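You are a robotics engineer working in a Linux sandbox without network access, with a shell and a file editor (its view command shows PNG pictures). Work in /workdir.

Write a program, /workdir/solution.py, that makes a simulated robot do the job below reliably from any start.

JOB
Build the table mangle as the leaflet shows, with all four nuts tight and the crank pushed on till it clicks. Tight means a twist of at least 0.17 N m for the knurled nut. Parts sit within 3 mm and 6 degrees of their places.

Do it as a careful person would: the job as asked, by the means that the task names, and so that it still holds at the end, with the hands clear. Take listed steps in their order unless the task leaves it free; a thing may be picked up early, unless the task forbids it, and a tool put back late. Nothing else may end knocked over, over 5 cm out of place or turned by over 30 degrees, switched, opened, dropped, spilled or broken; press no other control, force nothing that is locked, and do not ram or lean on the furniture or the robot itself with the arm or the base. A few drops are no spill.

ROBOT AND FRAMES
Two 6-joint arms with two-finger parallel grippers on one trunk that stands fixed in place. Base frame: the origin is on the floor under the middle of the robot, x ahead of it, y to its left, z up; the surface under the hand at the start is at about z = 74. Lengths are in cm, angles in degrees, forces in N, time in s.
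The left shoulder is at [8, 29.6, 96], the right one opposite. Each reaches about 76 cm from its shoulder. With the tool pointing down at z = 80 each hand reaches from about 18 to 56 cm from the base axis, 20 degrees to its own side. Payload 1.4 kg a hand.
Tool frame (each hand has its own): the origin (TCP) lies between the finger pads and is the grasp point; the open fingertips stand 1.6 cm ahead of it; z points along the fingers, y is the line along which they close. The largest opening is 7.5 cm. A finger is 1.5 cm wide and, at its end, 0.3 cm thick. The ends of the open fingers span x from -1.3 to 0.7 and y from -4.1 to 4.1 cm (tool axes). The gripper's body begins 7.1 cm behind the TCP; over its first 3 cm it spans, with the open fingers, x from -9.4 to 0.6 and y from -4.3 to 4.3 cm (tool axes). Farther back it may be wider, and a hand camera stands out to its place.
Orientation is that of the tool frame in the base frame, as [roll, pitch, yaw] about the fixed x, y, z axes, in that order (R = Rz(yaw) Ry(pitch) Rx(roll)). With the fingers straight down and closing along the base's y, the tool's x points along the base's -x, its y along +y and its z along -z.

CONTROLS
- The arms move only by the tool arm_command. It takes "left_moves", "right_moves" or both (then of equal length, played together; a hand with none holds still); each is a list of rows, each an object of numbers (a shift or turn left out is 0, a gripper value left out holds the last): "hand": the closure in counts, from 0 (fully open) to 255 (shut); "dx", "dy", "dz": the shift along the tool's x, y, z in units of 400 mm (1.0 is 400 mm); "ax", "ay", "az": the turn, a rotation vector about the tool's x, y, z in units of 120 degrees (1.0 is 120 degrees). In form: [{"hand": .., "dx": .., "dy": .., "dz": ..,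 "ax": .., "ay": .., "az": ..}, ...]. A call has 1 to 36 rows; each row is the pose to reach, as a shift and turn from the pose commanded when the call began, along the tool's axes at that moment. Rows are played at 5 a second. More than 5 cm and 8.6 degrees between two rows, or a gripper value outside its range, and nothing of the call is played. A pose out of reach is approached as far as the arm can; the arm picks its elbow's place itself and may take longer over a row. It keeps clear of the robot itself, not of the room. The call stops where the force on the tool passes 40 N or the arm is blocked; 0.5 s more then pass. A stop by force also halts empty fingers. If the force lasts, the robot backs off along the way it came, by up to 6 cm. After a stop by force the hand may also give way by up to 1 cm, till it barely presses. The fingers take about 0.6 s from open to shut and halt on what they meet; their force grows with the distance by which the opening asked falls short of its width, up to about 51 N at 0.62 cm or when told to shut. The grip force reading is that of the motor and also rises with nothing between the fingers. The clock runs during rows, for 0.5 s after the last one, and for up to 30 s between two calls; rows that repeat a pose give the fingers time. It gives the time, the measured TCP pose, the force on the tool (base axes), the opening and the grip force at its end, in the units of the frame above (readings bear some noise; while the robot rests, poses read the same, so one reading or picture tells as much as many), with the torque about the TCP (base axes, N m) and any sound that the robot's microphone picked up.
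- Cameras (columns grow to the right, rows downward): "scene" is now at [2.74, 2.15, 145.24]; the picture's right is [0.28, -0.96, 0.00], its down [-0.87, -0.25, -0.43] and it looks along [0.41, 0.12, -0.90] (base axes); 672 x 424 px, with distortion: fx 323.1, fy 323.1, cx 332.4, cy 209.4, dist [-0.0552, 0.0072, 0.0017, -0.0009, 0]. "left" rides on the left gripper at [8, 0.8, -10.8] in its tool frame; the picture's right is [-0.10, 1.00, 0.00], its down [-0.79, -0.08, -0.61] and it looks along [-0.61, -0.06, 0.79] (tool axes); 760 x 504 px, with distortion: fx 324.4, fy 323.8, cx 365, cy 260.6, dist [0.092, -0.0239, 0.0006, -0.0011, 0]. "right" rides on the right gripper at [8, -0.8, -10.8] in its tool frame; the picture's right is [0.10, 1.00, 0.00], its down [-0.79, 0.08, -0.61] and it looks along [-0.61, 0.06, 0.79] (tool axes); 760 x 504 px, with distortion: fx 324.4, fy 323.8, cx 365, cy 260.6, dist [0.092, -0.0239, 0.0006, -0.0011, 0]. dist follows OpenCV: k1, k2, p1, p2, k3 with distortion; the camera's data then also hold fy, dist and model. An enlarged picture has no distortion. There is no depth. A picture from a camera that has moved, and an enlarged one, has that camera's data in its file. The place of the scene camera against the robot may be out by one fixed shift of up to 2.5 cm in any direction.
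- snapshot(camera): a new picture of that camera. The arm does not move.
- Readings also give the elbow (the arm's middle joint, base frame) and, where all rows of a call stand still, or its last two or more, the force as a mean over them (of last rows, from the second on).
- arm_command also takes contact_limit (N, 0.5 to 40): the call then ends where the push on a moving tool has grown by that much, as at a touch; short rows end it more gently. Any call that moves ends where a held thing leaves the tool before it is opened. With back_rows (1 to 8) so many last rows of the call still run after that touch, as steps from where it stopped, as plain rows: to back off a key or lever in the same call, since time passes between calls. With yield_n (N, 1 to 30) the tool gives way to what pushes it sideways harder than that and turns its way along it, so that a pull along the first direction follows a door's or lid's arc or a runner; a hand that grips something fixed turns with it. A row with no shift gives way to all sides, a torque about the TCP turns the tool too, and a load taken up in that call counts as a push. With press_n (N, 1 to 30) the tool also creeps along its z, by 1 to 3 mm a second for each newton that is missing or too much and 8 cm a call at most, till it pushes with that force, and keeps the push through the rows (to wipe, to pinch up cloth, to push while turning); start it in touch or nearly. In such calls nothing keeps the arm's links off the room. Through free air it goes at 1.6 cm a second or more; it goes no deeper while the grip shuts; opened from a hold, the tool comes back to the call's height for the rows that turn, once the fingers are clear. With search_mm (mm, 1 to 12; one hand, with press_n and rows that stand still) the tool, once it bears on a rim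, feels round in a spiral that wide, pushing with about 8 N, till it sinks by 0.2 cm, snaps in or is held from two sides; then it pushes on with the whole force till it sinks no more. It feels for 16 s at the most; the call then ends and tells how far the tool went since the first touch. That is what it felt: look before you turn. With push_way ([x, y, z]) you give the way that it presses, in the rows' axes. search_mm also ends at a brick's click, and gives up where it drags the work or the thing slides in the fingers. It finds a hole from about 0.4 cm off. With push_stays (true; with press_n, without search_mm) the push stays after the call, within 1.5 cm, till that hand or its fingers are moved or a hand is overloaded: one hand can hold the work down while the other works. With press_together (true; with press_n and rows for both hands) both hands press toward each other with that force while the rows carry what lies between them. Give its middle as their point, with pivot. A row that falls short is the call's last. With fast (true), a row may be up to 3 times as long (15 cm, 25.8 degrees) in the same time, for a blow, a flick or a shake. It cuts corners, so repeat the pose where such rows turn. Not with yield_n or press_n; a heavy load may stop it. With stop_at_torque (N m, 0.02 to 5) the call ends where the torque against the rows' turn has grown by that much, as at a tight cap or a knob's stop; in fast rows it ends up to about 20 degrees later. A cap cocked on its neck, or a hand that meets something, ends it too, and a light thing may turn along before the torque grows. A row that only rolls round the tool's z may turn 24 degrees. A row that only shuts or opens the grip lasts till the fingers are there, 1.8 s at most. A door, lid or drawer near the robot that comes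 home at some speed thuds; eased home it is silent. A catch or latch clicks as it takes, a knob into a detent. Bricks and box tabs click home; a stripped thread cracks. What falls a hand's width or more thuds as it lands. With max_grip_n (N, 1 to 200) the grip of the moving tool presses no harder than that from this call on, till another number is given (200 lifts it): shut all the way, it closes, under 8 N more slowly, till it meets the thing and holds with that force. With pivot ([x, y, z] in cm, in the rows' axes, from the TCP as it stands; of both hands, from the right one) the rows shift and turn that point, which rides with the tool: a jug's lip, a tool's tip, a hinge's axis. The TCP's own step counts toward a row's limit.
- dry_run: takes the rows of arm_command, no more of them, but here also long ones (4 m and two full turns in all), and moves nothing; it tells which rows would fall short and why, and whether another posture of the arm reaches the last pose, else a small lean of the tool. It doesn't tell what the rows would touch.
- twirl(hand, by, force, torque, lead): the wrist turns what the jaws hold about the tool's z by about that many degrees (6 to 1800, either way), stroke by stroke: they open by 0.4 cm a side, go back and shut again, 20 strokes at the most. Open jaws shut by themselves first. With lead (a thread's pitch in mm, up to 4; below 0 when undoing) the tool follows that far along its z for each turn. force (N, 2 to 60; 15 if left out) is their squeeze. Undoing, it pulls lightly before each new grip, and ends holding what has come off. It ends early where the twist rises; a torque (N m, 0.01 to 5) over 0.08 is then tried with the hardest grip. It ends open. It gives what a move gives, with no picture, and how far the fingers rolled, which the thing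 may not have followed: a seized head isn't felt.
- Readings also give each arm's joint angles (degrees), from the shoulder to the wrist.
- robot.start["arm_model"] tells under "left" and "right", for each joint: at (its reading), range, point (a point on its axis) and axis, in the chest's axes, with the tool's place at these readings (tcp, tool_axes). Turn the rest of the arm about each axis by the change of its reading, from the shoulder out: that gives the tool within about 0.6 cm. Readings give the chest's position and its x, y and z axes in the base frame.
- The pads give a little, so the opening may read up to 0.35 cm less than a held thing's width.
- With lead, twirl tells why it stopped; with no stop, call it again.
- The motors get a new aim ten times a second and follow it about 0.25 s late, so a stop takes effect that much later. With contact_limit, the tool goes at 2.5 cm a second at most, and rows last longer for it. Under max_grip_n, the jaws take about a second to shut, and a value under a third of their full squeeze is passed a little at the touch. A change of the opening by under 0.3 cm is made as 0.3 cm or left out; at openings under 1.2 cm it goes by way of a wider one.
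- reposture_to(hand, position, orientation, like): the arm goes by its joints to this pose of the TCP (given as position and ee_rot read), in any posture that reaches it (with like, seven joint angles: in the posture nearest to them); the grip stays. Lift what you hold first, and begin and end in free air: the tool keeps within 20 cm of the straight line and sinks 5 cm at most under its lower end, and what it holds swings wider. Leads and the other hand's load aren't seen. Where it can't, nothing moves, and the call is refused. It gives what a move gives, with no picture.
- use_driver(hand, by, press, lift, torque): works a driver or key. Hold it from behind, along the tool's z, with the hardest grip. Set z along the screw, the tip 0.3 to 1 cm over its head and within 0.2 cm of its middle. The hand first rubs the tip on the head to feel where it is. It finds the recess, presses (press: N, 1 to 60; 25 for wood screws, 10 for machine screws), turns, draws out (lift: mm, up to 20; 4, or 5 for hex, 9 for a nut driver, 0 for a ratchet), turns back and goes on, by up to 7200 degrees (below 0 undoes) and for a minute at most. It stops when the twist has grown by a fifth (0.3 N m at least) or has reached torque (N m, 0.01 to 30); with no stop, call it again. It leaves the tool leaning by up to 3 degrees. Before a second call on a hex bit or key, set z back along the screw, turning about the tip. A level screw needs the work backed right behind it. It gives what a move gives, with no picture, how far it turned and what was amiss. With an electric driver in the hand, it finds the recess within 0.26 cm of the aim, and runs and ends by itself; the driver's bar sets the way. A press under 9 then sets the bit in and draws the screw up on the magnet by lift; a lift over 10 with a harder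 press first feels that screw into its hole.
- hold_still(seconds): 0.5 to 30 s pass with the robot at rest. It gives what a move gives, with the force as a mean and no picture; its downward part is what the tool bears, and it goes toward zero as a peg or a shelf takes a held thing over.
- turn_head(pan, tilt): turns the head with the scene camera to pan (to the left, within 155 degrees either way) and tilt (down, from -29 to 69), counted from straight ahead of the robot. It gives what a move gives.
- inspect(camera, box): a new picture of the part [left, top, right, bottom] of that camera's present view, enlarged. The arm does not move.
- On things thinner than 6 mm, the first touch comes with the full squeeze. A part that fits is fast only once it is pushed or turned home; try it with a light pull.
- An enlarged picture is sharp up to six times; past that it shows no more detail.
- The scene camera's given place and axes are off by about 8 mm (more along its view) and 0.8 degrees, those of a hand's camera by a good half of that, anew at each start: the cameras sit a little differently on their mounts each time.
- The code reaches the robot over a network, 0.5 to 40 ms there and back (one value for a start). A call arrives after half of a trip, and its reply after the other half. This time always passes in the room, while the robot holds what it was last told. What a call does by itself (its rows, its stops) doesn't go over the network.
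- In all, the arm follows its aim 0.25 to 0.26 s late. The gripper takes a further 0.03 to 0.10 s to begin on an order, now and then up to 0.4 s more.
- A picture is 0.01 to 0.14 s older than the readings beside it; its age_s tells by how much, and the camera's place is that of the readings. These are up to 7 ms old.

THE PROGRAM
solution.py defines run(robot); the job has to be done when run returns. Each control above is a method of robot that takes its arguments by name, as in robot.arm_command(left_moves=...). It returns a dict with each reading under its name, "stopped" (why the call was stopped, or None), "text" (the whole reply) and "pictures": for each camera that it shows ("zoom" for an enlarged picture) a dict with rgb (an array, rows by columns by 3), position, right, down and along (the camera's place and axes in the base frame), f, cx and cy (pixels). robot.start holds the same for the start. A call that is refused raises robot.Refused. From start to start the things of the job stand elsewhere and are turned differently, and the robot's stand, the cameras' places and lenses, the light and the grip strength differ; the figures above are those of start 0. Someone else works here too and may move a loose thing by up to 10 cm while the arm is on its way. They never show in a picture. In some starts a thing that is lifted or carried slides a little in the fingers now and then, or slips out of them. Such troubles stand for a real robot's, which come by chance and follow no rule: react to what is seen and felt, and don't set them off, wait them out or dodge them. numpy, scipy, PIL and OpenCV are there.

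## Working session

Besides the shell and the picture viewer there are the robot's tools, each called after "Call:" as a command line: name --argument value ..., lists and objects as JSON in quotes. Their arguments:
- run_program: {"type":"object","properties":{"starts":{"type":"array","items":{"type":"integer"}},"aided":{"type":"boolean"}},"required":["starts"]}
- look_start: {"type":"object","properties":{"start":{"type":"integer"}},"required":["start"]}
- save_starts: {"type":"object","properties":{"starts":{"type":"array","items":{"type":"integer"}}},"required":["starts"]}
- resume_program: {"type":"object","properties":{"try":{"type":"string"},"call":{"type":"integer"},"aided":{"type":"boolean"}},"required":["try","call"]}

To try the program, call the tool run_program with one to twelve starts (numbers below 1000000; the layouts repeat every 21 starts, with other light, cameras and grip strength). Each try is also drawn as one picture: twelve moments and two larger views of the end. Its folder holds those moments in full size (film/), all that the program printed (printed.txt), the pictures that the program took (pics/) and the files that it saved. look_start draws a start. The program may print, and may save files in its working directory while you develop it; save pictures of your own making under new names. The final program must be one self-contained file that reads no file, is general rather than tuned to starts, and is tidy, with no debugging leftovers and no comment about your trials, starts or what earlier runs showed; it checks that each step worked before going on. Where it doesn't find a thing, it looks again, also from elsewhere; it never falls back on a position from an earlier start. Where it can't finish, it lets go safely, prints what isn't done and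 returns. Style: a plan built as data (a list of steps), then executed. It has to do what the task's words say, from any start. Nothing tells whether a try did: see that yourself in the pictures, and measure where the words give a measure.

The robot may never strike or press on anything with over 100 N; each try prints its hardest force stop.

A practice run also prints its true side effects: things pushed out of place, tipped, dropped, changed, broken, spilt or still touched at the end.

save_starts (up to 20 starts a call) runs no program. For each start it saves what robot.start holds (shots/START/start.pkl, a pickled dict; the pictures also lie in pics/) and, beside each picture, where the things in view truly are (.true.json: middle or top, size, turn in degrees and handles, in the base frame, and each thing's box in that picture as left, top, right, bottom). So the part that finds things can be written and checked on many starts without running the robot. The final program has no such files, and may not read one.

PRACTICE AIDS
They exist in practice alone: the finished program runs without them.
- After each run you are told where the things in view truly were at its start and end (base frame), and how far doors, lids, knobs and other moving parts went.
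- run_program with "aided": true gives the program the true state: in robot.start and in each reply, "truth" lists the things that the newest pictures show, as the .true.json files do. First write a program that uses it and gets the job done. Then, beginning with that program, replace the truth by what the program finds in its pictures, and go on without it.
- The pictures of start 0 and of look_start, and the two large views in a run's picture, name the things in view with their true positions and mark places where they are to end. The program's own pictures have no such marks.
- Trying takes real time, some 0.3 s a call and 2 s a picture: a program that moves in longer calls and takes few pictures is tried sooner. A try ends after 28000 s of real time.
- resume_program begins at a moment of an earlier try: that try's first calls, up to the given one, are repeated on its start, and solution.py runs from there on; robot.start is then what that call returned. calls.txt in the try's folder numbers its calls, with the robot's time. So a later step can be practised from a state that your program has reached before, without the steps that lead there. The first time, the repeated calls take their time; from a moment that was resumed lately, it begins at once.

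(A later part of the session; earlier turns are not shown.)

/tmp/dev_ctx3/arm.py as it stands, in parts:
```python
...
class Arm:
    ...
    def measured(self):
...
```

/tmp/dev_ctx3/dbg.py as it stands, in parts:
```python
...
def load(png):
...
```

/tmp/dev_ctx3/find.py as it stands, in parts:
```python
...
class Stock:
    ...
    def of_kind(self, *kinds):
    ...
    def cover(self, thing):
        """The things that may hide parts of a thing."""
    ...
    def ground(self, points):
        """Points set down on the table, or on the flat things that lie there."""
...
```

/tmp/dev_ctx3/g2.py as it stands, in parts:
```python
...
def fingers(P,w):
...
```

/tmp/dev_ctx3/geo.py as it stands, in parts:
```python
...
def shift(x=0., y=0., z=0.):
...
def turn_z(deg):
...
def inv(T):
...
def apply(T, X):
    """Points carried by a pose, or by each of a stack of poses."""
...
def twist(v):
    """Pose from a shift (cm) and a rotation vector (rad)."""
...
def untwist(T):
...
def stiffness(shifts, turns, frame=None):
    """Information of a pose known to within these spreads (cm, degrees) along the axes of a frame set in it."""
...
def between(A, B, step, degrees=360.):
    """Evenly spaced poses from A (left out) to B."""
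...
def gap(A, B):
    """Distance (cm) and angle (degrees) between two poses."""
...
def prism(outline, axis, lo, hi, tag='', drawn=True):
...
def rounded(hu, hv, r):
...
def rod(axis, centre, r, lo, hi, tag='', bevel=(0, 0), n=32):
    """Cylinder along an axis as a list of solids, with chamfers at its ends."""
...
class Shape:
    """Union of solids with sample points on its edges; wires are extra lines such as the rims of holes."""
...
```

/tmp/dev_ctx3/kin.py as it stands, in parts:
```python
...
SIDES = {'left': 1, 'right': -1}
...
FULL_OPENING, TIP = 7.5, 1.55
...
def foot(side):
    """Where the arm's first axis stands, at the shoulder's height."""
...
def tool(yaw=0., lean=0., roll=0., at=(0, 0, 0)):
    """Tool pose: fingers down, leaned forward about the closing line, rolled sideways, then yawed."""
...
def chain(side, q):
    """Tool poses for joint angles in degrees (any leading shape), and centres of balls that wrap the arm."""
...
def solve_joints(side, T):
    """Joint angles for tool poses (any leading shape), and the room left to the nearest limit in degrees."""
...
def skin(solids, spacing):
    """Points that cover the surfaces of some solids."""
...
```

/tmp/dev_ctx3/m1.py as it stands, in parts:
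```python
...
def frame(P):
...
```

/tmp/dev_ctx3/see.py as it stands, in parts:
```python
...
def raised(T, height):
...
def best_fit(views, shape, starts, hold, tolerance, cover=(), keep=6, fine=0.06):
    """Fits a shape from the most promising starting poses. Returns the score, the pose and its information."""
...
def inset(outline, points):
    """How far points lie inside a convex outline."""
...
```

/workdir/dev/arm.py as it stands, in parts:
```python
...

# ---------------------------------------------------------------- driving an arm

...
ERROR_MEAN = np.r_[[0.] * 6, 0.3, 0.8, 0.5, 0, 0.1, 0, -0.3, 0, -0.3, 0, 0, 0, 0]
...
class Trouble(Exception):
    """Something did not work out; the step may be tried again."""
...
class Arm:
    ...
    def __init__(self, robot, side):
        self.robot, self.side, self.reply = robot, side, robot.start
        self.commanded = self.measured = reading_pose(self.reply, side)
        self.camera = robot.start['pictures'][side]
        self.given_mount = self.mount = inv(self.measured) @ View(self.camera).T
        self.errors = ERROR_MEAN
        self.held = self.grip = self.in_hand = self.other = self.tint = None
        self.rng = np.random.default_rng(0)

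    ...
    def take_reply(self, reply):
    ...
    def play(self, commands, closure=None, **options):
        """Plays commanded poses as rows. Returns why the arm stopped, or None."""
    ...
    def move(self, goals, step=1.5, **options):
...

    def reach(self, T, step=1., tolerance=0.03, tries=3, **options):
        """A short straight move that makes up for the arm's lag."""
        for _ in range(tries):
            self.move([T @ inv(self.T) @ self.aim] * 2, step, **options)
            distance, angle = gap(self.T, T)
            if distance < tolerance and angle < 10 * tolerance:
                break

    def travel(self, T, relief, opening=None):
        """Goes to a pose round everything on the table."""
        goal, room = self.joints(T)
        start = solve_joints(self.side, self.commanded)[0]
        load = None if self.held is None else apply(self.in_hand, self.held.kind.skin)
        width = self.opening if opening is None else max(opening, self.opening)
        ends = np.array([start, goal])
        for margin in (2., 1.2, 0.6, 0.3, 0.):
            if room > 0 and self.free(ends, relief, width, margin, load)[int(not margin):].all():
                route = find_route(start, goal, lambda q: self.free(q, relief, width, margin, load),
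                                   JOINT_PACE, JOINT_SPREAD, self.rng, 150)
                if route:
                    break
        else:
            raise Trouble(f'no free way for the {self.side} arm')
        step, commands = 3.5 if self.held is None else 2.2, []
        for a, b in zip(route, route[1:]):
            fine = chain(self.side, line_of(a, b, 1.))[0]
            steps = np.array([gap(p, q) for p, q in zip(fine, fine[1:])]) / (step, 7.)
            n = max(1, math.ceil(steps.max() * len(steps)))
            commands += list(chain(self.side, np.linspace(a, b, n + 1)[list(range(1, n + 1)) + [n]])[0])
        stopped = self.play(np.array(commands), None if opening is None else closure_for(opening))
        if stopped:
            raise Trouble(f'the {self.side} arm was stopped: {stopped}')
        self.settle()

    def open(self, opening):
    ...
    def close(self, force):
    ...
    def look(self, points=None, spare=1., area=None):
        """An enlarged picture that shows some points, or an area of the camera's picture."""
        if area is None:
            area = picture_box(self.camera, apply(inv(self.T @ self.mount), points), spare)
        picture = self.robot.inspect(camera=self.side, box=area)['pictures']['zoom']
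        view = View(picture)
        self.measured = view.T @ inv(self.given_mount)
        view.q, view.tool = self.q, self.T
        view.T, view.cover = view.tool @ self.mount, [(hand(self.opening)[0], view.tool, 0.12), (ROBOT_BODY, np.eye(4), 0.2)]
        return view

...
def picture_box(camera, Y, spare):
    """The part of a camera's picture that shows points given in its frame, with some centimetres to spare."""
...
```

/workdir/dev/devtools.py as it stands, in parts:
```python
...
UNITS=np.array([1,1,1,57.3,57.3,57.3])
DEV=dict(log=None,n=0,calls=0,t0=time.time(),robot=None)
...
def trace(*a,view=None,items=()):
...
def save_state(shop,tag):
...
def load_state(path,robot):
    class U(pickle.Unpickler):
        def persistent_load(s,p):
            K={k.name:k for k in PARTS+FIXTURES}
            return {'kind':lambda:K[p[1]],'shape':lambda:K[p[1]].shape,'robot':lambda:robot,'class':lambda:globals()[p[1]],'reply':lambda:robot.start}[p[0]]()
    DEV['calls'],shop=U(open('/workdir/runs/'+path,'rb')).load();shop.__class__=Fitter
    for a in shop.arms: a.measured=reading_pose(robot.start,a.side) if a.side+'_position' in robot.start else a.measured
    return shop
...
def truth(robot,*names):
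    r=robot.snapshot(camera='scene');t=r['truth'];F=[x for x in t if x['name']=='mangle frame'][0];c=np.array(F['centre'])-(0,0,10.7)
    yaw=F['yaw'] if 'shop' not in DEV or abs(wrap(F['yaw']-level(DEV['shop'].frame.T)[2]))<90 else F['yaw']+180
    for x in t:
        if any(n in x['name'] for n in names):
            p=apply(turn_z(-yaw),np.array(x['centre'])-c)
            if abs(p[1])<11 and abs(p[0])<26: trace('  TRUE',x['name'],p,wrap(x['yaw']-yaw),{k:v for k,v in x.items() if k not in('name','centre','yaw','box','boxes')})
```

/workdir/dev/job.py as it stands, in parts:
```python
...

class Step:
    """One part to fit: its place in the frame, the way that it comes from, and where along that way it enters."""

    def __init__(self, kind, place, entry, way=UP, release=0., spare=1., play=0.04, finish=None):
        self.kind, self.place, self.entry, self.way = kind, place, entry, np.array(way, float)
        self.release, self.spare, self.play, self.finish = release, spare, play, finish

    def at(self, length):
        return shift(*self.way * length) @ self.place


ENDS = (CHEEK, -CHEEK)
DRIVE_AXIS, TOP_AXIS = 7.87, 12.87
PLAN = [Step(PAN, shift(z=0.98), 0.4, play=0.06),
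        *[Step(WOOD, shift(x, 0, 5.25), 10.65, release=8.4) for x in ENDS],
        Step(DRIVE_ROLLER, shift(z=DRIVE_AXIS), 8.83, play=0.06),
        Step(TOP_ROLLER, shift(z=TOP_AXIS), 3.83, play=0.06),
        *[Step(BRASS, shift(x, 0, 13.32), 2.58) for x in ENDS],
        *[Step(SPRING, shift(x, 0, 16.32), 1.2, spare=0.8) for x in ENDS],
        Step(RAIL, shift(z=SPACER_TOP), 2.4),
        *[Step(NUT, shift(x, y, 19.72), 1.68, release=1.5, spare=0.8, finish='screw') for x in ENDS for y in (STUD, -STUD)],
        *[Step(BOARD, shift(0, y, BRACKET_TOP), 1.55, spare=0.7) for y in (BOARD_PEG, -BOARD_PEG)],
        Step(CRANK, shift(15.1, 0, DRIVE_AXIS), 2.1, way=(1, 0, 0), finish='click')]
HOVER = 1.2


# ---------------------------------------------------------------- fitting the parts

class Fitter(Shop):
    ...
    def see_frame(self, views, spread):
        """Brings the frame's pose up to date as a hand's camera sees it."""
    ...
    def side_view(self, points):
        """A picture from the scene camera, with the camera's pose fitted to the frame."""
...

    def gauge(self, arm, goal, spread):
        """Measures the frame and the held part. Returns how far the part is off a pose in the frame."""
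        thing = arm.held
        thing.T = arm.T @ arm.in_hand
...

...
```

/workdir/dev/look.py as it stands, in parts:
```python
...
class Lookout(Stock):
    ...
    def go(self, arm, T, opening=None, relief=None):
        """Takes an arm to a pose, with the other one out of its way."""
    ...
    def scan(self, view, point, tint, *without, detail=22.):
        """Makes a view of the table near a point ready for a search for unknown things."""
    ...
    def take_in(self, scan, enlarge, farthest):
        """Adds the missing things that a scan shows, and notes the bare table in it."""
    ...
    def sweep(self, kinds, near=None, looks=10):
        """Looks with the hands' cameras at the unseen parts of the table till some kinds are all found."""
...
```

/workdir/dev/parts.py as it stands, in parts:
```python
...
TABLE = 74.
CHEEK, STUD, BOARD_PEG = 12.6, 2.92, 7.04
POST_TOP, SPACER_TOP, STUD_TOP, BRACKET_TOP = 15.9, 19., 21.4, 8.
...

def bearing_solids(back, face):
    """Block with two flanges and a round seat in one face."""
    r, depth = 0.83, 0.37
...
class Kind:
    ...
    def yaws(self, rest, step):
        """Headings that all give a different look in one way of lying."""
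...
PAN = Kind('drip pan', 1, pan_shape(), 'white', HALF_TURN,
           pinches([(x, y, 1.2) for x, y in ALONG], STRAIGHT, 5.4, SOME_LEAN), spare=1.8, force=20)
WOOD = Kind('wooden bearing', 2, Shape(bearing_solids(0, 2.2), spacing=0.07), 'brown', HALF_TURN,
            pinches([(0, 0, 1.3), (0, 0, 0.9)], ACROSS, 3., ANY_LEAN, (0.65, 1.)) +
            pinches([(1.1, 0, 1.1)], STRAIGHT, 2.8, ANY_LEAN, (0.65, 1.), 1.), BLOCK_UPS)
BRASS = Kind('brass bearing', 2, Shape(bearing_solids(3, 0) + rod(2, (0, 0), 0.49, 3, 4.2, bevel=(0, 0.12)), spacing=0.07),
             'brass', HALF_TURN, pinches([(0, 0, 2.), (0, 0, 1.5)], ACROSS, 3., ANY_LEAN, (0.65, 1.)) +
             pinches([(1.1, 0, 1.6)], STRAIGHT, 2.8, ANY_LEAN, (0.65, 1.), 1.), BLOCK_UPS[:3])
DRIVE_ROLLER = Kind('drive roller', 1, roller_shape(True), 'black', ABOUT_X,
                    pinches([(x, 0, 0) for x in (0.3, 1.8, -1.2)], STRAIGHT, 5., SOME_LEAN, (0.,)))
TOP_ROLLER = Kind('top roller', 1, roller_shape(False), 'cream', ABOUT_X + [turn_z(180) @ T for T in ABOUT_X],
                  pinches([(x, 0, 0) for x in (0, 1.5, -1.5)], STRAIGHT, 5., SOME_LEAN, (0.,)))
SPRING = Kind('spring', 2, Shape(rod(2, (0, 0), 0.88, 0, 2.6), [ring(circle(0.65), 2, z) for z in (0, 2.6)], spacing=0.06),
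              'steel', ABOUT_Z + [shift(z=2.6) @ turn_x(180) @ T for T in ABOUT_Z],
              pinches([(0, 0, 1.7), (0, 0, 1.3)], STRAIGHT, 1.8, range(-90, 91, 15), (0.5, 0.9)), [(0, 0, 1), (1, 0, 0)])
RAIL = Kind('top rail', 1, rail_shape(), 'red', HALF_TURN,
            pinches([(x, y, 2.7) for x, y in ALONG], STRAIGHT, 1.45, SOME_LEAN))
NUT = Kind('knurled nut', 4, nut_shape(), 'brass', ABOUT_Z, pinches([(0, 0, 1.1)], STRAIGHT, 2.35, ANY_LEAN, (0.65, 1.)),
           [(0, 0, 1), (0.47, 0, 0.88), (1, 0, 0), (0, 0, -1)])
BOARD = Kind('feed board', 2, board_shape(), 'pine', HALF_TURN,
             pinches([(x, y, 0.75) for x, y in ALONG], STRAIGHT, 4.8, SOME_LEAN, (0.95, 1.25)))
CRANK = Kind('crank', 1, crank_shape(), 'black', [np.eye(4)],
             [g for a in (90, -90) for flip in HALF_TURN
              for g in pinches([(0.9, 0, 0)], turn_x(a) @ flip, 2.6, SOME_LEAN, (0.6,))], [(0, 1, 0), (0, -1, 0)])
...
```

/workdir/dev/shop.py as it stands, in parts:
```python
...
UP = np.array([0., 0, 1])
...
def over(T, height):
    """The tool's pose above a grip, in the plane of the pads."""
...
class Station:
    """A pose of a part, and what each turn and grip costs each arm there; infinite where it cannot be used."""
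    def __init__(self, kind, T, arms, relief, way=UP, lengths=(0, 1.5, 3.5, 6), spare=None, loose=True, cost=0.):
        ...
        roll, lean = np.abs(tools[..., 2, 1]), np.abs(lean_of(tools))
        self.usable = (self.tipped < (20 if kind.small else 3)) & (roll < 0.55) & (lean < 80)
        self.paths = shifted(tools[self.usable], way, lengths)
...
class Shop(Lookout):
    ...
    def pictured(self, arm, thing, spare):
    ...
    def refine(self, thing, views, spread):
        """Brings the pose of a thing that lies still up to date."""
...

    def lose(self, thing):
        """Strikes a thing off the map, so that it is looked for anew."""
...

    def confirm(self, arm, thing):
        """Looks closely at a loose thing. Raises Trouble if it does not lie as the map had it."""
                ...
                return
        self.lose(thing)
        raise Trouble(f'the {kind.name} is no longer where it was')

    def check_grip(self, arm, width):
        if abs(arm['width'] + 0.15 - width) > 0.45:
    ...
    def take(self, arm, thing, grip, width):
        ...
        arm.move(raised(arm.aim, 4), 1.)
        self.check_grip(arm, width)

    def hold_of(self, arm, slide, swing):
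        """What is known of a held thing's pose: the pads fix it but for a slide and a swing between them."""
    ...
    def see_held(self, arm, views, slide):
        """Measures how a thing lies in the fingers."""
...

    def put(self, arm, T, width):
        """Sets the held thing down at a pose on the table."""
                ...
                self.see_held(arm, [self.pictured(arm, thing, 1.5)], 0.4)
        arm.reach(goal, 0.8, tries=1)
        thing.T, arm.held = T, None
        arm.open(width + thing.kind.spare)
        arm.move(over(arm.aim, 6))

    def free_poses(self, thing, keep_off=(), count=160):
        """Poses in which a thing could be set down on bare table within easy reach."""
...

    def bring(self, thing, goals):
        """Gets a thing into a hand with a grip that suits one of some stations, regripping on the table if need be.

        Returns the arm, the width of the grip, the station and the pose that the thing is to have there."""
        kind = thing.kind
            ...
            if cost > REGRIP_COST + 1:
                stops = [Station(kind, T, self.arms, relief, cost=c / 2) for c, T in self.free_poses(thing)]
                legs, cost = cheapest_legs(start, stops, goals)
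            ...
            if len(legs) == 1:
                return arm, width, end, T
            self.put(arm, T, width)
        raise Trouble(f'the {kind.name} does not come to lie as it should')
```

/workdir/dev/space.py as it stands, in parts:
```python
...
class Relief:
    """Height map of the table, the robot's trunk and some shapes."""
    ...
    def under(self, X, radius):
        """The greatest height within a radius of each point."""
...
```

View /workdir/pics/m.png

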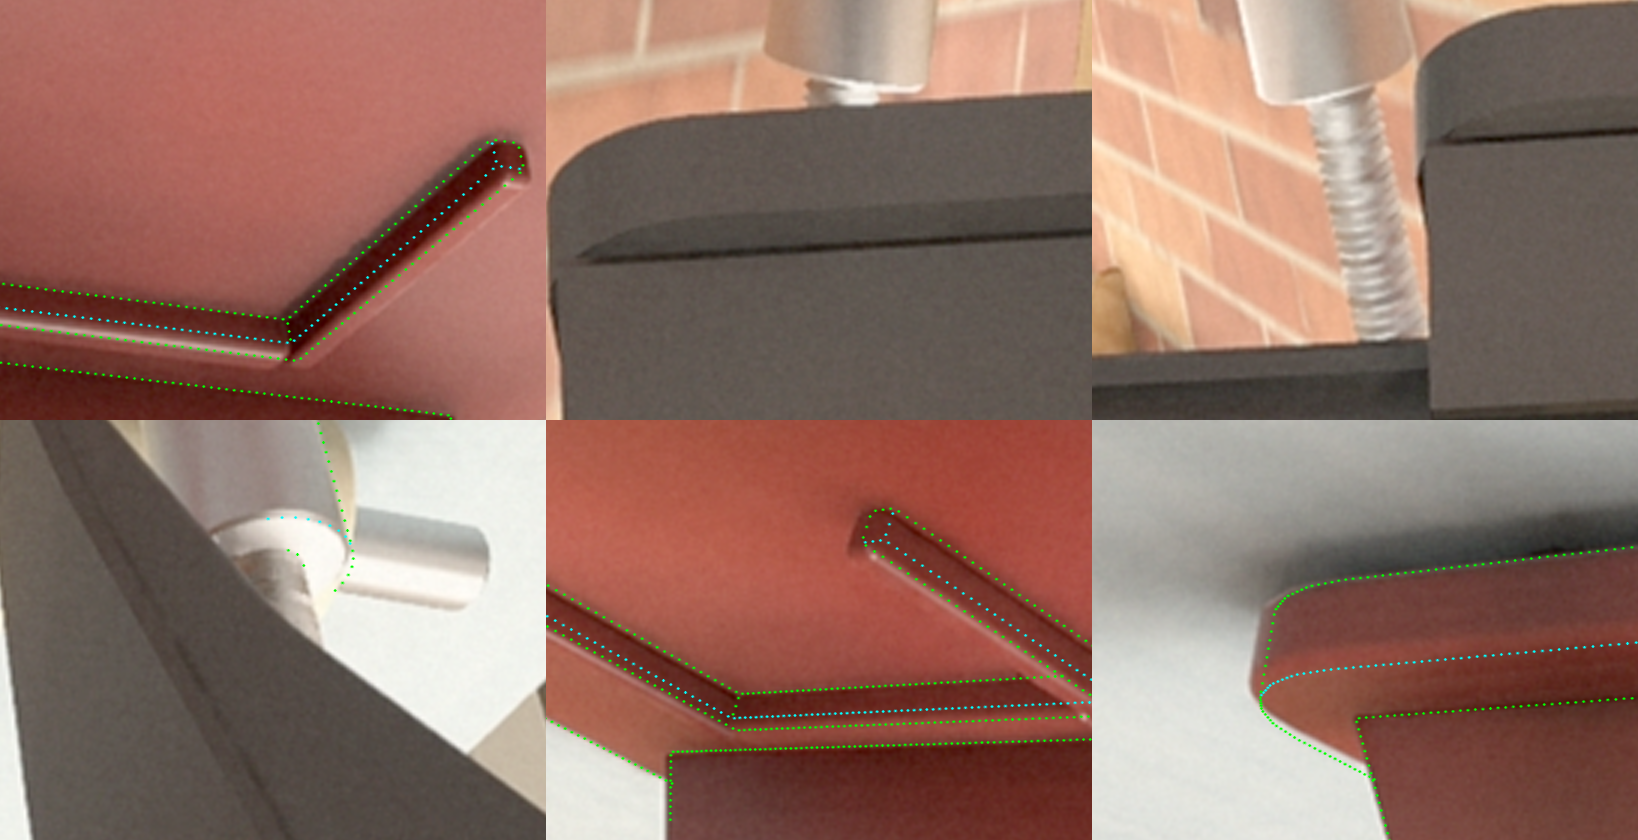

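```bash
cd /workdir/dev; python3 - <<'E'
s=open('parts.py').read()
i=s.index('CHEEK, STUD, BOARD_PEG');j=s.index('def bearing_solids')
s=s[:i]+'''CHEEK, STUD, BOARD_PEG = 12.6, 2.92, 7.05
BASE_TOP, SLOT_FLOOR, BRACKET_TOP, POST_TOP, SPACER_TOP, STUD_TOP = 1.38, 5.64, 8.4, 16.27, 19.4, 21.47
HALF_TURN = [np.eye(4), turn_z(180)]


def frame_shape():
    solids = [prism(rounded(15, 7.46, 1.95), 2, 0.36, BASE_TOP, 'base')]
    for sx in (1, -1):
        x = sx * CHEEK
        solids.append(prism([(-6.2, BASE_TOP), (6.2, BASE_TOP), (4, SLOT_FLOOR), (-4, SLOT_FLOOR)], 0, x - 0.95, x + 0.95))
        for sy in (1, -1):
            post = [(0.88, SLOT_FLOOR), (4, SLOT_FLOOR), (4, 15.87), (3.72, POST_TOP), (1.08, POST_TOP), (0.88, 15.94)]
            bracket = [(4, 3.56), (9.45, 7.65), (9.45, BRACKET_TOP), (4, BRACKET_TOP)]
            solids.append(prism(np.array(post) * (sy, 1), 0, x - 0.95, x + 0.95))
            solids.append(prism(np.array(bracket) * (sy, 1), 0, x - 0.76, x + 0.76))
            solids += rod(2, (x, sy * STUD), 0.65, POST_TOP, SPACER_TOP, 'spacer')
            solids += rod(2, (x, sy * STUD), 0.285, SPACER_TOP, STUD_TOP, 'stud', (0, 0.1))
            solids += rod(2, (x, sy * BOARD_PEG), 0.375, BRACKET_TOP, 9.94, 'peg', (0, 0.14))
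    return Shape(solids, spacing=0.2)


'''+s[j:]
open('parts.py','w').write(s)
E
cat > q7.py <<'E'
from devtools import *
R=pickle.load(open('../runs/016_start8/rec.pkl','rb'));last={}
for c,side,C,M,F,tq,w,st in R:
    qc,qm=solve_joints(side,C)[0],solve_joints(side,M)[0]
    if side in last and (115<c<153 or 184<c<204): print(c,'dcmd',qc-last[side][0],'dmeas',qm-last[side][1],'lag',qm-qc)
    last[side]=qc,qm
E
python3 q7.py | sed 's/  */ /g' | cut -c1-170
```

```text
117 dcmd [ 58.59 -28.28 56.8 -25.33 -1.19 -32.86] dmeas [ 58.54 -27.84 56.08 -24.97 -1.01 -33. ] lag [ 0.03 0.19 0.13 -0.27 0.31 -0.08]
120 dcmd [ 0.76 0.24 1.08 -1.63 0.68 0.65] dmeas [ 0.49 0.06 1. -1.4 -0.01 0.42] lag [-0.24 0.02 0.05 -0.04 -0.38 -0.31]
121 dcmd [ 0.02 0.15 0.03 -0.21 0.45 0.01] dmeas [ 0.03 0.11 0. -0.02 0.2 -0.09] lag [-0.23 -0.03 0.02 0.15 -0.63 -0.41]
122 dcmd [-0. 0.04 0.03 -0.19 0.25 0.1 ] dmeas [ 0.02 0.19 -0.15 -0.11 0.41 0.3 ] lag [-0.21 0.13 -0.15 0.23 -0.47 -0.2 ]
125 dcmd [-0.03 -0.21 0.26 -0.14 -0.47 -0.16] dmeas [ 0.07 -0.11 0.29 -0.18 -0.1 0.08] lag [-0.11 0.23 -0.12 0.19 -0.1 0.04]
126 dcmd [-0.28 -0.14 -0.01 0.03 -0.53 -0.35] dmeas [-0.2 -0.27 0.48 -0.58 -0.34 -0.15] lag [-0.03 0.1 0.38 -0.41 0.1 0.24]
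127 dcmd [-0.08 0.14 -0.5 0.6 -0.19 -0.2 ] dmeas [ 0.11 0.08 -0.68 0.62 -0.01 -0.19] lag [ 0.16 0.05 0.2 -0.4 0.28 0.25]
130 dcmd [-0.08 0.01 0.29 -0.14 -0.16 0.13] dmeas [-0.25 0.13 -0.09 0.4 -0.57 -0.06] lag [-0.01 0.17 -0.17 0.14 -0.13 0.06]
131 dcmd [-0.05 -0.2 0.42 -0.57 0.23 0.05] dmeas [-0.08 -0.18 0.74 -0.77 0.09 0.04] lag [-0.04 0.19 0.14 -0.06 -0.28 0.05]
132 dcmd [ 0.03 -0.02 -0.32 0.2 0.15 0.01] dmeas [ 0.19 -0.01 -0.34 0.11 0.39 0.09] lag [ 0.11 0.2 0.12 -0.15 -0.04 0.12]
135 dcmd [ 0.12 -0.05 0.07 0.04 0.01 0.17] dmeas [ 0.09 -0.02 0.08 0.04 0.01 -0.02] lag [ 0.08 0.22 0.14 -0.15 -0.04 -0.07]
136 dcmd [-0.18 -0.07 -0.01 0.01 -0.23 -0.01] dmeas [-0.07 -0.15 0.04 0. -0.01 0.03] lag [ 0.19 0.15 0.19 -0.16 0.18 -0.03]
137 dcmd [-0.11 0.07 -0.05 0.01 -0.22 -0.04] dmeas [-0.23 0.11 -0.26 0.18 -0.49 0.1 ] lag [ 0.07 0.18 -0.02 0.02 -0.09 0.11]
140 dcmd [ 0.33 0.03 0.23 -0.24 0.63 0.19] dmeas [ 0.19 -0.01 0.11 -0.12 0.3 -0.03] lag [-0.07 0.15 -0.14 0.13 -0.42 -0.11]
141 dcmd [-0.13 -0.03 0.14 -0.15 0.07 -0.01] dmeas [ 0.02 0.04 -0.01 0.03 0.31 0.09] lag [ 0.08 0.22 -0.29 0.31 -0.19 -0. ]
142 dcmd [-0.15 -0.07 0.15 -0.18 -0.24 -0.11] dmeas [-0.19 -0.17 0.72 -0.73 -0.12 -0.16] lag [ 0.04 0.12 0.28 -0.23 -0.07 -0.06]
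145 dcmd [ 0.24 0.14 -0.57 0.52 0.02 0.12] dmeas [ 0.06 0.06 -0.7 0.63 0. 0.06] lag [-0.13 0.04 0.15 -0.12 -0.09 -0.12]
146 dcmd [-0. 0.05 0.09 -0.07 -0.17 -0.03] dmeas [ 0.13 0.02 -0.01 -0.02 0. 0.03] lag [ 0. 0.01 0.05 -0.06 0.08 -0.06]
147 dcmd [-0.13 0.03 0.1 -0.06 -0.17 -0.06] dmeas [-0.01 -0.03 0.33 -0.2 0.01 -0.02] lag [ 0.12 -0.04 0.28 -0.2 0.25 -0.02]
150 dcmd [ 0.25 0.07 -0.14 0.06 0.03 0.09] dmeas [ 0.2 0.08 -0.22 0.13 0.01 0.2 ] lag [ 0.07 -0.03 0.19 -0.14 0.23 0.09]
151 dcmd [-0.15 -0.07 0.07 -0.02 -0.2 -0.25] dmeas [-0.23 -0.02 0.1 -0.04 -0.5 -0.11] lag [-0.01 0.03 0.22 -0.15 -0.07 0.23]
152 dcmd [ 0.08 -0.06 -0.03 0.01 0.3 -0.14] dmeas [ 0.18 0.03 -0.44 0.51 0.3 -0.24] lag [ 0.09 0.11 -0.18 0.34 -0.08 0.13]
185 dcmd [ -79.52 -63.72 76.24 -55.85 -1.05 -125.86] dmeas [ -79.52 -64.13 76.19 -55.45 -0.94 -125.73] lag [-0.04 -0.27 0.18 0.07 0.03 0.26]
188 dcmd [-0.65 1.41 3.13 -6.02 -1.79 -0.08] dmeas [-0.59 1.69 2.8 -5.68 -1.53 -0.17] lag [ 0.01 0. -0.15 0.41 0.29 0.17]
189 dcmd [-0.18 -0.1 0.45 -0.61 -0.34 0.12] dmeas [-0.24 -0.07 0.47 -0.55 -0.57 -0.11] lag [-0.05 0.03 -0.14 0.46 0.06 -0.06]
190 dcmd [ 0.06 -0.03 -0.01 -0.05 0.23 0.23] dmeas [-0.04 0.05 -0.04 0.05 -0.13 -0.05] lag [-0.15 0.11 -0.17 0.56 -0.3 -0.34]
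192 dcmd [-0.19 -0.17 -0.34 0.66 -0.21 -0.26] dmeas [-0.06 -0.08 -0.31 0.42 -0.06 0. ] lag [-0.01 0.2 -0.14 0.32 -0.15 -0.07]
193 dcmd [-0.2 -0.07 0.21 -0.14 -0.13 -0.11] dmeas [-0.21 0.02 0.04 -0.07 0. -0.04] lag [-0.02 0.29 -0.31 0.39 -0.01 0. ]
194 dcmd [ 0. -0.09 0.17 -0.07 -0.14 -0.07] dmeas [-0.03 -0.18 0.27 0.09 -0.1 -0.03] lag [-0.04 0.2 -0.21 0.55 0.03 0.04]
196 dcmd [ 0.1 -0.12 -0.24 0.4 -0.07 -0.39] dmeas [ 0.03 -0.01 0.01 -0.03 -0.09 -0.41] lag [-0.11 0.31 0.04 0.11 0.02 0.02]
197 dcmd [-0.03 -0.04 -0.1 0.09 0.02 0.15] dmeas [ 0.05 -0.16 -0.14 0.1 0.12 0.05] lag [-0.02 0.19 -0. 0.12 0.11 -0.08]
198 dcmd [-0.09 0.12 0.04 -0.01 -0.09 0.1 ] dmeas [-0.04 0.04 -0.02 0.12 -0.01 -0.02] lag [ 0.03 0.11 -0.06 0.25 0.19 -0.2 ]
200 dcmd [ 0.17 0.26 -0.41 0.43 -0.08 -0.07] dmeas [ 0.19 0.08 -0.06 -0.02 -0.01 -0.01] lag [ 0.05 -0.06 0.29 -0.19 0.26 -0.14]
201 dcmd [-0.17 0.3 -0.21 0.09 -0.2 0.03] dmeas [-0.26 0.42 -0.38 0.18 -0.38 0.12] lag [-0.05 0.05 0.12 -0.11 0.08 -0.04]
202 dcmd [ 0.09 -0.12 0.18 -0.09 0.18 -0.1 ] dmeas [ 0.13 -0.14 0.08 0.13 0.14 0.05] lag [-0.01 0.03 0.02 0.12 0.05 0.1 ]
```

```bash
cd /workdir/dev; cat > e7.py <<'E'
from devtools import *
@guarded
def run(robot):
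    S=load_state('016_start8/state_map.pkl',robot);L,R=S.arms
    T0=tool(5,5,0,(42,10,92));S.go(L,T0)
    def err(): return (L.measured[:3,3]-L.commanded[:3,3])*10
    def rep(name,E): E=np.array(E);trace(name,'mean',E.mean(0),'sd',E.std(0),'|',*['%.1f'%np.linalg.norm(e) for e in E])
    for n in (1,4,12):
        E=[]
        for i in range(6): L.play(np.array([L.commanded]*n));E.append(err())
        rep('still rows %d'%n,E)
    E=[]
    for i in range(5): L.take_reply(robot.hold_still(seconds=1));E.append(err())
    rep('hold',E)
    rng=np.random.default_rng(0);C=L.commanded
    for size in (.1,.5):
      for n in (1,3,10):
        E=[]
        for i in range(8): L.play(np.array([shift(*rng.normal(size=3)*size)@C]*n));E.append(err())
        rep('step %.1f rows %d'%(size,n),E)
    for step in (.1,.3,1.):
        L.play(np.array([raised(C,1)]*4));E=[]
        for i in range(6):
            a=L.commanded;L.play(np.array([raised(a,-step*k/2) for k in (1,2)]));E.append(err())
        rep('down %.1f'%step,E);L.play(between(L.commanded,C,2))
    E=[]
    for i in range(8):
        U=shift(*rng.normal(size=3)*.3)@C;q=solve_joints('left',U)[0]
        L.play(chain('left',q+np.outer([1,-.8,.6,-.45,.3,-.15,0,0],[.4,.4,.5,.8,.8,.8]))[0]);E.append(err())
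    rep('dither',E)
E
python3 build.py e7
```

```text
2163 lines
```

Call:
resume_program --try "016_start8" --call 91

```text
start 8: the program ran to its end; ended at 348 s after 105 calls; force stops 0; side effects: none; picture: runs/019_start8/film.png
truly, at the start (base frame, cm): mangle frame middle [45.2, 33.2, 84.7], turned -92.0 degrees; drip pan middle [35.7, 79.3, 75.0], turned -73.0 degrees; drive roller middle [42.4, 53.1, 77.4], turned 90.0 degrees; top roller middle [41.0, 61.8, 77.4], turned -90.0 degrees; wooden bearing middle [63.8, 18.1, 75.1], turned -170.0 degrees; brass bearing middle [41.4, -24.0, 76.1], turned 152.0 degrees; coil spring middle [45.2, 5.8, 75.3], turned 93.0 degrees; feed board middle [40.3, -2.7, 74.6], turned -90.0 degrees; wooden bearing middle [27.1, -18.4, 75.1], turned -32.0 degrees; brass bearing middle [59.1, -0.9, 76.1], turned -85.0 degrees; coil spring middle [21.8, 28.4, 75.3], turned -90.0 degrees; feed board middle [50.8, -2.1, 74.6], turned -95.0 degrees; top rail middle [29.1, 29.9, 75.9], turned -87.0 degrees; knurled nut middle [55.0, -6.9, 74.8], turned 68.0 degrees; knurled nut middle [41.8, 14.7, 74.8], turned -166.0 degrees; knurled nut middle [22.5, 13.1, 74.8], turned 1.0 degrees
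truly, at the end (base frame, cm): mangle frame middle [45.2, 33.2, 84.7], turned -92.0 degrees; drip pan middle [35.7, 79.3, 75.0], turned -73.0 degrees; drive roller middle [42.4, 53.1, 77.4], turned 90.0 degrees; top roller middle [41.0, 61.8, 77.4], turned -90.0 degrees; brass bearing middle [41.4, -24.0, 76.1], turned 152.0 degrees; coil spring middle [45.2, 5.8, 75.3], turned 93.0 degrees; feed board middle [40.3, -2.7, 74.6], turned -90.0 degrees; wooden bearing middle [27.1, -18.4, 75.1], turned -32.0 degrees; brass bearing middle [59.1, -0.9, 76.1], turned -85.0 degrees; coil spring middle [21.8, 28.4, 75.3], turned -90.0 degrees; feed board middle [50.8, -2.1, 74.6], turned -95.0 degrees; top rail middle [29.1, 29.9, 75.9], turned -87.0 degrees; knurled nut middle [55.0, -6.9, 74.8], turned 68.0 degrees; knurled nut middle [41.8, 14.7, 74.8], turned -166.0 degrees; knurled nut middle [22.5, 13.1, 74.8], turned 1.0 degrees; knurled nut middle [33.2, -3.6, 75.7], turned 79.0 degrees
```

```bash
cd /workdir; d=$(ls -d runs/*|tail -1); cut -c1-200 $d/log.txt
```

```text
c99 still rows 1 mean [-0.11 0.39 0.83] sd [0.04 0.05 0.00] | 0.9 0.9 0.9 0.9 0.9 0.9
c105 still rows 4 mean [-0.03 0.33 0.79] sd [0.05 0.00 0.05] | 0.9 0.9 0.9 0.9 0.8 0.8
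c111 still rows 12 mean [0.00 0.31 0.69] sd [0.00 0.04 0.05] | 0.8 0.8 0.8 0.8 0.7 0.7
c116 hold mean [0.00 0.23 0.61] sd [0.00 0.00 0.04] | 0.7 0.7 0.7 0.7 0.6
c124 step 0.1 rows 1 mean [-0.03 0.39 -0.04] sd [0.31 0.35 0.47] | 0.4 0.7 0.8 1.1 1.1 0.6 0.5 0.6
c132 step 0.1 rows 3 mean [0.04 -0.02 -0.74] sd [0.67 0.33 0.68] | 0.9 1.8 1.4 0.3 1.2 0.9 1.5 1.4
c140 step 0.1 rows 10 mean [0.05 0.32 -0.60] sd [0.43 0.40 0.55] | 0.1 1.5 1.1 1.0 1.3 0.7 0.8 1.2
c148 step 0.5 rows 1 mean [0.33 0.26 -0.31] sd [0.25 0.44 0.53] | 0.6 1.0 0.9 1.3 0.8 0.4 0.8 1.1
c156 step 0.5 rows 3 mean [0.21 -0.43 -0.38] sd [0.36 0.33 0.79] | 0.3 1.3 0.7 1.3 1.0 1.3 1.1 1.4
c164 step 0.5 rows 10 mean [0.15 -0.10 -0.35] sd [0.30 0.32 0.65] | 1.0 1.1 1.0 0.2 0.7 0.5 1.2 0.9
c171 down 0.1 mean [0.10 0.18 0.13] sd [0.47 0.14 0.35] | 0.8 1.0 0.2 0.5 0.6 0.4
c179 down 0.3 mean [-0.08 -0.17 0.31] sd [0.35 0.24 0.46] | 0.7 1.1 0.4 0.5 0.9 0.6
c187 down 1.0 mean [-0.20 -0.32 0.34] sd [0.18 0.20 0.51] | 0.8 0.8 1.0 0.8 0.5 0.5
c196 dither mean [0.12 -0.34 -0.17] sd [0.38 0.33 0.64] | 0.9 0.5 0.6 1.2 0.3 1.0 1.1 1.2
c196 END real=98
```

```bash
cd /workdir/dev; cat > ed.py <<'E'
def sub(f,a,b,n=1):
    f='/workdir/dev/'+f;s=open(f).read();assert a in s,(f,a);open(f,'w').write(s.replace(a,b) if n==0 else s.replace(a,b,n))
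def cut(f,a,b,new):
    f='/workdir/dev/'+f;s=open(f).read();i=s.index(a);j=s.index(b,i+1) if b else len(s);open(f,'w').write(s[:i]+new+s[j:])
E
python3 - <<'E'
from ed import *
cut('arm.py','    def reach(self','    def travel(self','''    def reach(self, T, step=1., touching=False, **options):
        """A short straight move that allows for the arm's sag."""
        self.move([T @ inv(twist(self.sag))] * 2, step, **options)
        if not touching:
            self.learn_sag()

    def learn_sag(self):
        excess = untwist(inv(self.aim) @ self.T) - self.sag
        size = np.linalg.norm(excess[:3]) + 15 * np.linalg.norm(excess[3:])
        self.sag = self.sag + excess * size ** 2 / (size ** 2 + 0.3 ** 2)

''')
sub('arm.py','''            self.commanded = self.measured

    def glide''','''            self.commanded = self.measured
        self.sag = np.zeros(6)
        self.learn_sag()

    def glide''')
sub('arm.py','self.errors = ERROR_MEAN\n','self.errors, self.sag = ERROR_MEAN, np.zeros(6)\n')
sub('arm.py','self.held = self.grip = self.in_hand = self.other','self.held = self.grip = self.width = self.in_hand = self.other')
sub('arm.py','''        """An enlarged picture that shows some points, or an area of the camera's picture."""
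        if area is None:
            area = picture_box(self.camera, apply(inv(self.T @ self.mount), points), spare)
''','''        """An enlarged picture that shows some points or an area of the camera's picture, or else all of it."""
        if points is not None:
            area = picture_box(self.camera, apply(inv(self.T @ self.mount), points), spare)
        area = area or [0, 0, *self.camera['rgb'].shape[1::-1]]
''')
sub('shop.py','(roll < 0.55) & (lean < 80)','(roll < 0.55) & (lean < 51)')
cut('shop.py','    def lose(self','    def confirm(self','''    def lose(self, thing, arm):
        """Strikes a thing off the map and looks for it from where an arm stands."""
        self.things.remove(thing)
        self.seen &= np.linalg.norm((self.grid - thing.centre)[..., :2], axis=-1) > 14 + thing.shape.radius
        self.last_place = thing.centre
        if thing.kind.small:
            arm.open(FULL_OPENING)
            self.take_in(self.scan(arm.look(), self.ground(thing.centre), arm.tint, detail=13),
                         lambda point: self.scan(arm.look(point[None], 3.5), point, arm.tint), 35)

''')
sub('shop.py','''        self.lose(thing)
        raise Trouble(f'the {kind.name} is no''','''        self.lose(thing, arm)
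        raise Trouble(f'the {kind.name} is no''')
cut('shop.py','    def check_grip(self','    def hold_of(self','''    def check_grip(self, arm):
        """Raises Trouble if the held thing has left the fingers."""
        if arm['width'] < arm.width - 0.6:
            thing, arm.held = arm.held, None
            thing.T = arm.T @ arm.in_hand
            self.lose(thing, arm)
            raise Trouble(f'the {thing.kind.name} has slipped out of the fingers')

    def take(self, arm, thing, grip, width):
        """Grips a thing after looking at it again, and lifts it."""
        kind = thing.kind
        self.go(arm, over(thing.T @ grip, 6), width + kind.spare)
        self.confirm(arm, thing)
        arm.reach(over(thing.T @ grip, 2.2))
        self.refine(thing, [self.pictured(arm, thing, 0.8)], 0.15)
        arm.reach(thing.T @ grip, 0.7, True)
        arm.close(kind.force)
        trace('gripped', kind.name, arm['width'], arm['finger_force'], untwist(inv(thing.T @ grip) @ arm.T) * UNITS)  #DEV
        if abs(arm['width'] + 0.1 - width) > 0.4:
            arm.open(width + kind.spare)
            arm.move(over(arm.aim, 6))
            raise Trouble(f'the fingers did not close on the {kind.name}')
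        slip = untwist(inv(arm.T) @ thing.T @ grip) * (1, 0, 1, 0, 1, 0)
        arm.held, arm.grip, arm.width, arm.in_hand = thing, grip, arm['width'], twist(slip) @ inv(grip)
        arm.move(over(arm.aim, 4), 1.)
        self.check_grip(arm)

''')
sub('shop.py','def put(self, arm, T, width):','def put(self, arm, T):')
sub('shop.py','''                self.check_grip(arm, width)
''','''                self.check_grip(arm)
''')
sub('shop.py','''        arm.reach(goal, 0.8, tries=1)
        thing.T, arm.held = T, None
        arm.open(width + thing.kind.spare)
''','''        arm.reach(goal, 0.8, True)
        thing.T, arm.held = T, None
        arm.open(arm.width + thing.kind.spare)
''')
cut('shop.py','    def free_poses(self','    def bring(self','''    def free_poses(self, thing, keep_off=(), count=420):
        """Poses in which a thing could be set down on bare table within reach, each with a cost."""
        kind, relief = thing.kind, Relief([(t.shape, t.T) for t in self.things if t is not thing] + list(keep_off))
        spots = self.grid[inset(self.outline, self.grid) > 3][::2]
        left, right = (np.interp(np.linalg.norm((spots - foot(side))[:, :2], axis=-1), (19, 25, 45, 56), (0, 1, 1, 0))
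                       for side in SIDES)
        spots, ease = spots[left + right > 0], (left + right + 6 * left * right)[left + right > 0]
        lying = [turn_z(yaw) @ rest for rest in kind.stands for yaw in kind.yaws(rest, 30)]
        poses = []
        for R in lying:
            points = spots[:, None] + apply(R, kind.skin[::1 + len(kind.skin) // 90]) * (1, 1, 0)
            room = sum((relief.under(points, margin) < TABLE + 0.05).all(1) for margin in (1.4, 3., 5.))
            weight = ease * room ** 2 * (inset(self.outline, points).min(1) > 1.5)
            for k in np.argsort(self.rng.exponential(size=len(spots)) / (weight + 1e-9))[:min(60, count // len(lying))]:
                if weight[k]:
                    poses.append((0.4 * (3 - room[k]) + np.linalg.norm(spots[k] - thing.centre) / 80, shift(*spots[k]) @ R))
        return poses

''')
sub('shop.py','cost=c / 2)','cost=c)')
sub('shop.py','Returns the arm, the width of the grip, the station','Returns the arm, the station')
sub('shop.py','return arm, width, end, T\n            self.put(arm, T, width)','return arm, end, T\n            self.put(arm, T)')
cut('job.py','class Step:','# ------------------------------------------------------------'+'---- fitting','''class Step:
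    """One part to fit: its place in the frame, the way that it comes from, and how far out along it the part enters.

    A part is let go at one of its release lengths, with the fingers opened by spare."""

    def __init__(self, kind, place, entry, way=UP, releases=(0.,), spare=1., finish=None):
        self.kind, self.place, self.entry, self.way = kind, place, entry, np.array(way, float)
        self.releases, self.spare, self.finish = releases, spare, finish


ENDS = (CHEEK, -CHEEK)
DRIVE_AXIS, TOP_AXIS = 8.27, 13.27
PLAN = [Step(PAN, shift(z=BASE_TOP), 0.5),
        *[Step(WOOD, shift(x, 0, SLOT_FLOOR), 10.63, releases=(8.4, 9.1)) for x in ENDS],
        Step(DRIVE_ROLLER, shift(z=DRIVE_AXIS), 8.8),
        Step(TOP_ROLLER, shift(z=TOP_AXIS), 3.8),
        *[Step(BRASS, shift(x, 0, 13.72), 2.55, releases=(0., 0.4)) for x in ENDS],
        *[Step(SPRING, shift(x, 0, 16.72), 1.2, spare=0.8) for x in ENDS],
        Step(RAIL, shift(z=SPACER_TOP), 2.07),
        *[Step(NUT, shift(x, y, 20.12), 1.35, releases=(1.2,), spare=0.8, finish='screw') for x in ENDS for y in (STUD, -STUD)],
        *[Step(BOARD, shift(0, y, BRACKET_TOP), 1.54, spare=0.7) for y in (BOARD_PEG, -BOARD_PEG)],
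        Step(CRANK, shift(15.1, 0, DRIVE_AXIS), 2.1, way=(1, 0, 0), finish='click')]
HOVER, BRINK = 1.2, 0.35


''')
cut('job.py','    def gauge(self',None,'''    def gauge(self, arm, spread):
        """Measures the frame and the held part in the same pictures."""
        thing = arm.held
        thing.T = arm.T @ arm.in_hand
        views = [self.pictured(arm, thing, 2.5)]
        if thing.kind.small and spread > 0.2:
            views.insert(0, arm.look())
        if self.see_frame(views, spread) < 0.25:
            raise Trouble('the frame is not where it was')
        if not thing.kind.small:
            views += self.side_view(apply(thing.T, thing.shape.corners))
        if self.see_held(arm, views, spread) < 0.2:
            raise Trouble(f'the {thing.kind.name} is not to be made out in the fingers')

    def on_way(self, arm, step, place, length):
        """The pose of the tool with its part some length out from its place."""
        return self.frame.T @ shift(*step.way * length) @ place @ inv(arm.in_hand)

    def length_out(self, arm, step, place):
        return step.way @ (inv(self.frame.T) @ arm.T @ arm.in_hand - place)[:3, 3]

    def align(self, arm, step, place):
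        """Brings the held part to the brink of its way in, till the pictures ask for no more change."""
        spread, length = 0.5, step.entry + HOVER
        for _ in range(5):
            before = self.on_way(arm, step, place, length)
            self.gauge(arm, spread)
            distance, angle = gap(before @ arm.in_hand, self.on_way(arm, step, place, length) @ arm.in_hand)
            change = distance + math.radians(angle) * step.kind.shape.radius
            trace('align', step.kind.name, change, untwist(inv(self.frame.T @ place) @ arm.held.T) * UNITS, 'sag', arm.sag * UNITS)  #DEV
            if change > 0.6:
                arm.reach(self.on_way(arm, step, place, length), 0.5)
            settled = spread < 0.2 and change < 0.15
            spread, length = 0.12, step.entry + BRINK
            if settled:
                break
            arm.reach(self.on_way(arm, step, place, length), 0.3)

    def lower(self, arm, step, place, release):
        """Takes the held part along its way to where it is let go. Returns whether it got there."""
        length, end = step.entry + BRINK, release - 0.12
        while length > end:
            length = max(end, length - (0.9 if length > step.entry - 1 or length < 2 else 2.))
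            arm.reach(self.on_way(arm, step, place, length), 0.2 if length > step.entry - 1 else 0.4, True)
            trace('lower', length, untwist(inv(self.frame.T @ place) @ arm.T @ arm.in_hand) * UNITS, np.array(arm['wrist_force']))  #DEV
            if self.length_out(arm, step, place) > max(length, release) + 0.25:
                return False
        return True

    def insert(self, arm, step, place, release):
        """Puts the held part in; where it catches, draws it back and tries a little to one side."""
        self.go(arm, self.on_way(arm, step, place, step.entry + HOVER))
        across = np.linalg.svd([step.way])[2][1:]
        for aside in ((0, 0), (0, 0), (0.12, 0), (-0.12, 0), (0, 0.12), (0, -0.12)):
            self.check_grip(arm)
            aim = shift(*aside @ across) @ place
            self.align(arm, step, aim)
            if self.lower(arm, step, aim, release):
                return
            arm.reach(self.on_way(arm, step, place, step.entry + HOVER), 0.6)
        raise Trouble(f'the {step.kind.name} does not go in')

    def see_fitted(self, arm, thing, step):
        """Measures where a part has come to sit. Returns its distance and angle from its place."""
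        place = thing.place
        views = [arm.look()] + [self.pictured(arm, thing, 2.)] * thing.kind.small
        self.see_frame(views, 0.3)
        views += self.side_view(apply(thing.T, thing.shape.corners))
        starts = [self.frame.T @ shift(*step.way * length) @ place for length in np.arange(0, step.entry + 0.5, 0.3)]
        score, T, _ = best_fit(views, thing.shape, starts, stiffness(0.2, 2.), 0.1, self.cover(thing), 4, 0.04)
        trace('fitted', thing.kind.name, score, untwist(inv(self.frame.T @ place) @ T) * UNITS, view=views[-1], items=[(thing.shape, T)])  #DEV
        return gap(self.frame.T @ place, T)

    def stations(self, step, relief):
        """The poses at which the part of a step may be let go."""
        return [Station(step.kind, self.frame.T @ shift(*step.way * release) @ step.place, self.arms, relief,
                        self.frame.T[:3, :3] @ step.way, np.linspace(0, step.entry + HOVER - release, 4), step.spare, False, k)
                for k, release in enumerate(step.releases)]

    def find(self, kind):
        """A loose thing of some kind, looked for if need be."""
        for search in (None, self.survey, lambda: self.sweep([kind], self.last_place)):
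            if search:
                search()
            loose = [t for t in self.of_kind(kind) if t.place is None]
            if loose:
                return min(loose, key=lambda t: np.linalg.norm(t.centre - self.frame.centre))
        self.seen[:] = False
        raise Trouble(f'no {kind.name} is to be seen')

    def fit(self, step):
        thing = self.find(step.kind)
        stations = self.stations(step, self.relief(thing))
        arm, station, T = self.bring(thing, stations)
        place = step.place @ inv(station.T) @ T
        self.insert(arm, step, place, step.releases[stations.index(station)])
        if step.finish:
            return arm, place
        arm.open(arm.width + step.spare)
        arm.held, thing.place, thing.T = None, place, self.frame.T @ place
        arm.move(shift(*self.frame.T[:3, :3] @ UP * 3) @ arm.aim, 1.)
        self.see_fitted(arm, thing, step)
''')
sub('job.py',"views = [arm.look()] + [self.pictured(arm, thing, 2.)] * thing.kind.small","views = [arm.look()] + ([self.pictured(arm, thing, 2.)] if thing.kind.small else [])")
sub('devtools.py',"shop.__class__=Fitter\n","shop.__class__=Fitter;DEV['shop']=shop\n")
sub('devtools.py',"{k:v for k,v in x.items() if k not in('name','centre','yaw','box','boxes')})","'tilt',x.get('tilt'),np.array(x.get('foot_top_z',[74,74]))-74)")
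E
cat >> devtools.py <<'E'
def do_steps(shop,robot,steps):
    for i in steps:
        for a in range(6):
            try: r=shop.fit(PLAN[i]);break
            except Trouble as t:
                trace('TROUBLE',t)
                if any(a.held for a in shop.arms): raise
        else: raise Trouble('gave up')
        if robot.truth: truth(robot,PLAN[i].kind.name)
        shop.result=r;save_state(shop,str(i))
E
sed -i 's/^    for i,step in enumerate(PLAN.*/    DEV["shop"]=shop;do_steps(shop,robot,range(11))/; /shop.fit(step)/d' e4.py
cat > /workdir/L <<'E'
#!/bin/bash
cd /workdir; d=$(ls -d runs/*|tail -1); cut -c1-${W:-170} $d/log.txt | grep -v -e ' large ' -e ' sight ' | grep -E -v "${1:-XXXX}" | sed 's/-0\.00/0/g; s/0\.00/0/g; s/ 0\./ ./g; s/-0\./-./g; s/\[0\./[./g; s/wooden bearing/wood/; s/brass bearing/brass/; s/knurled nut/nut/'
E
chmod +x /workdir/L; python3 build.py e4
```

```text
2198 lines
```

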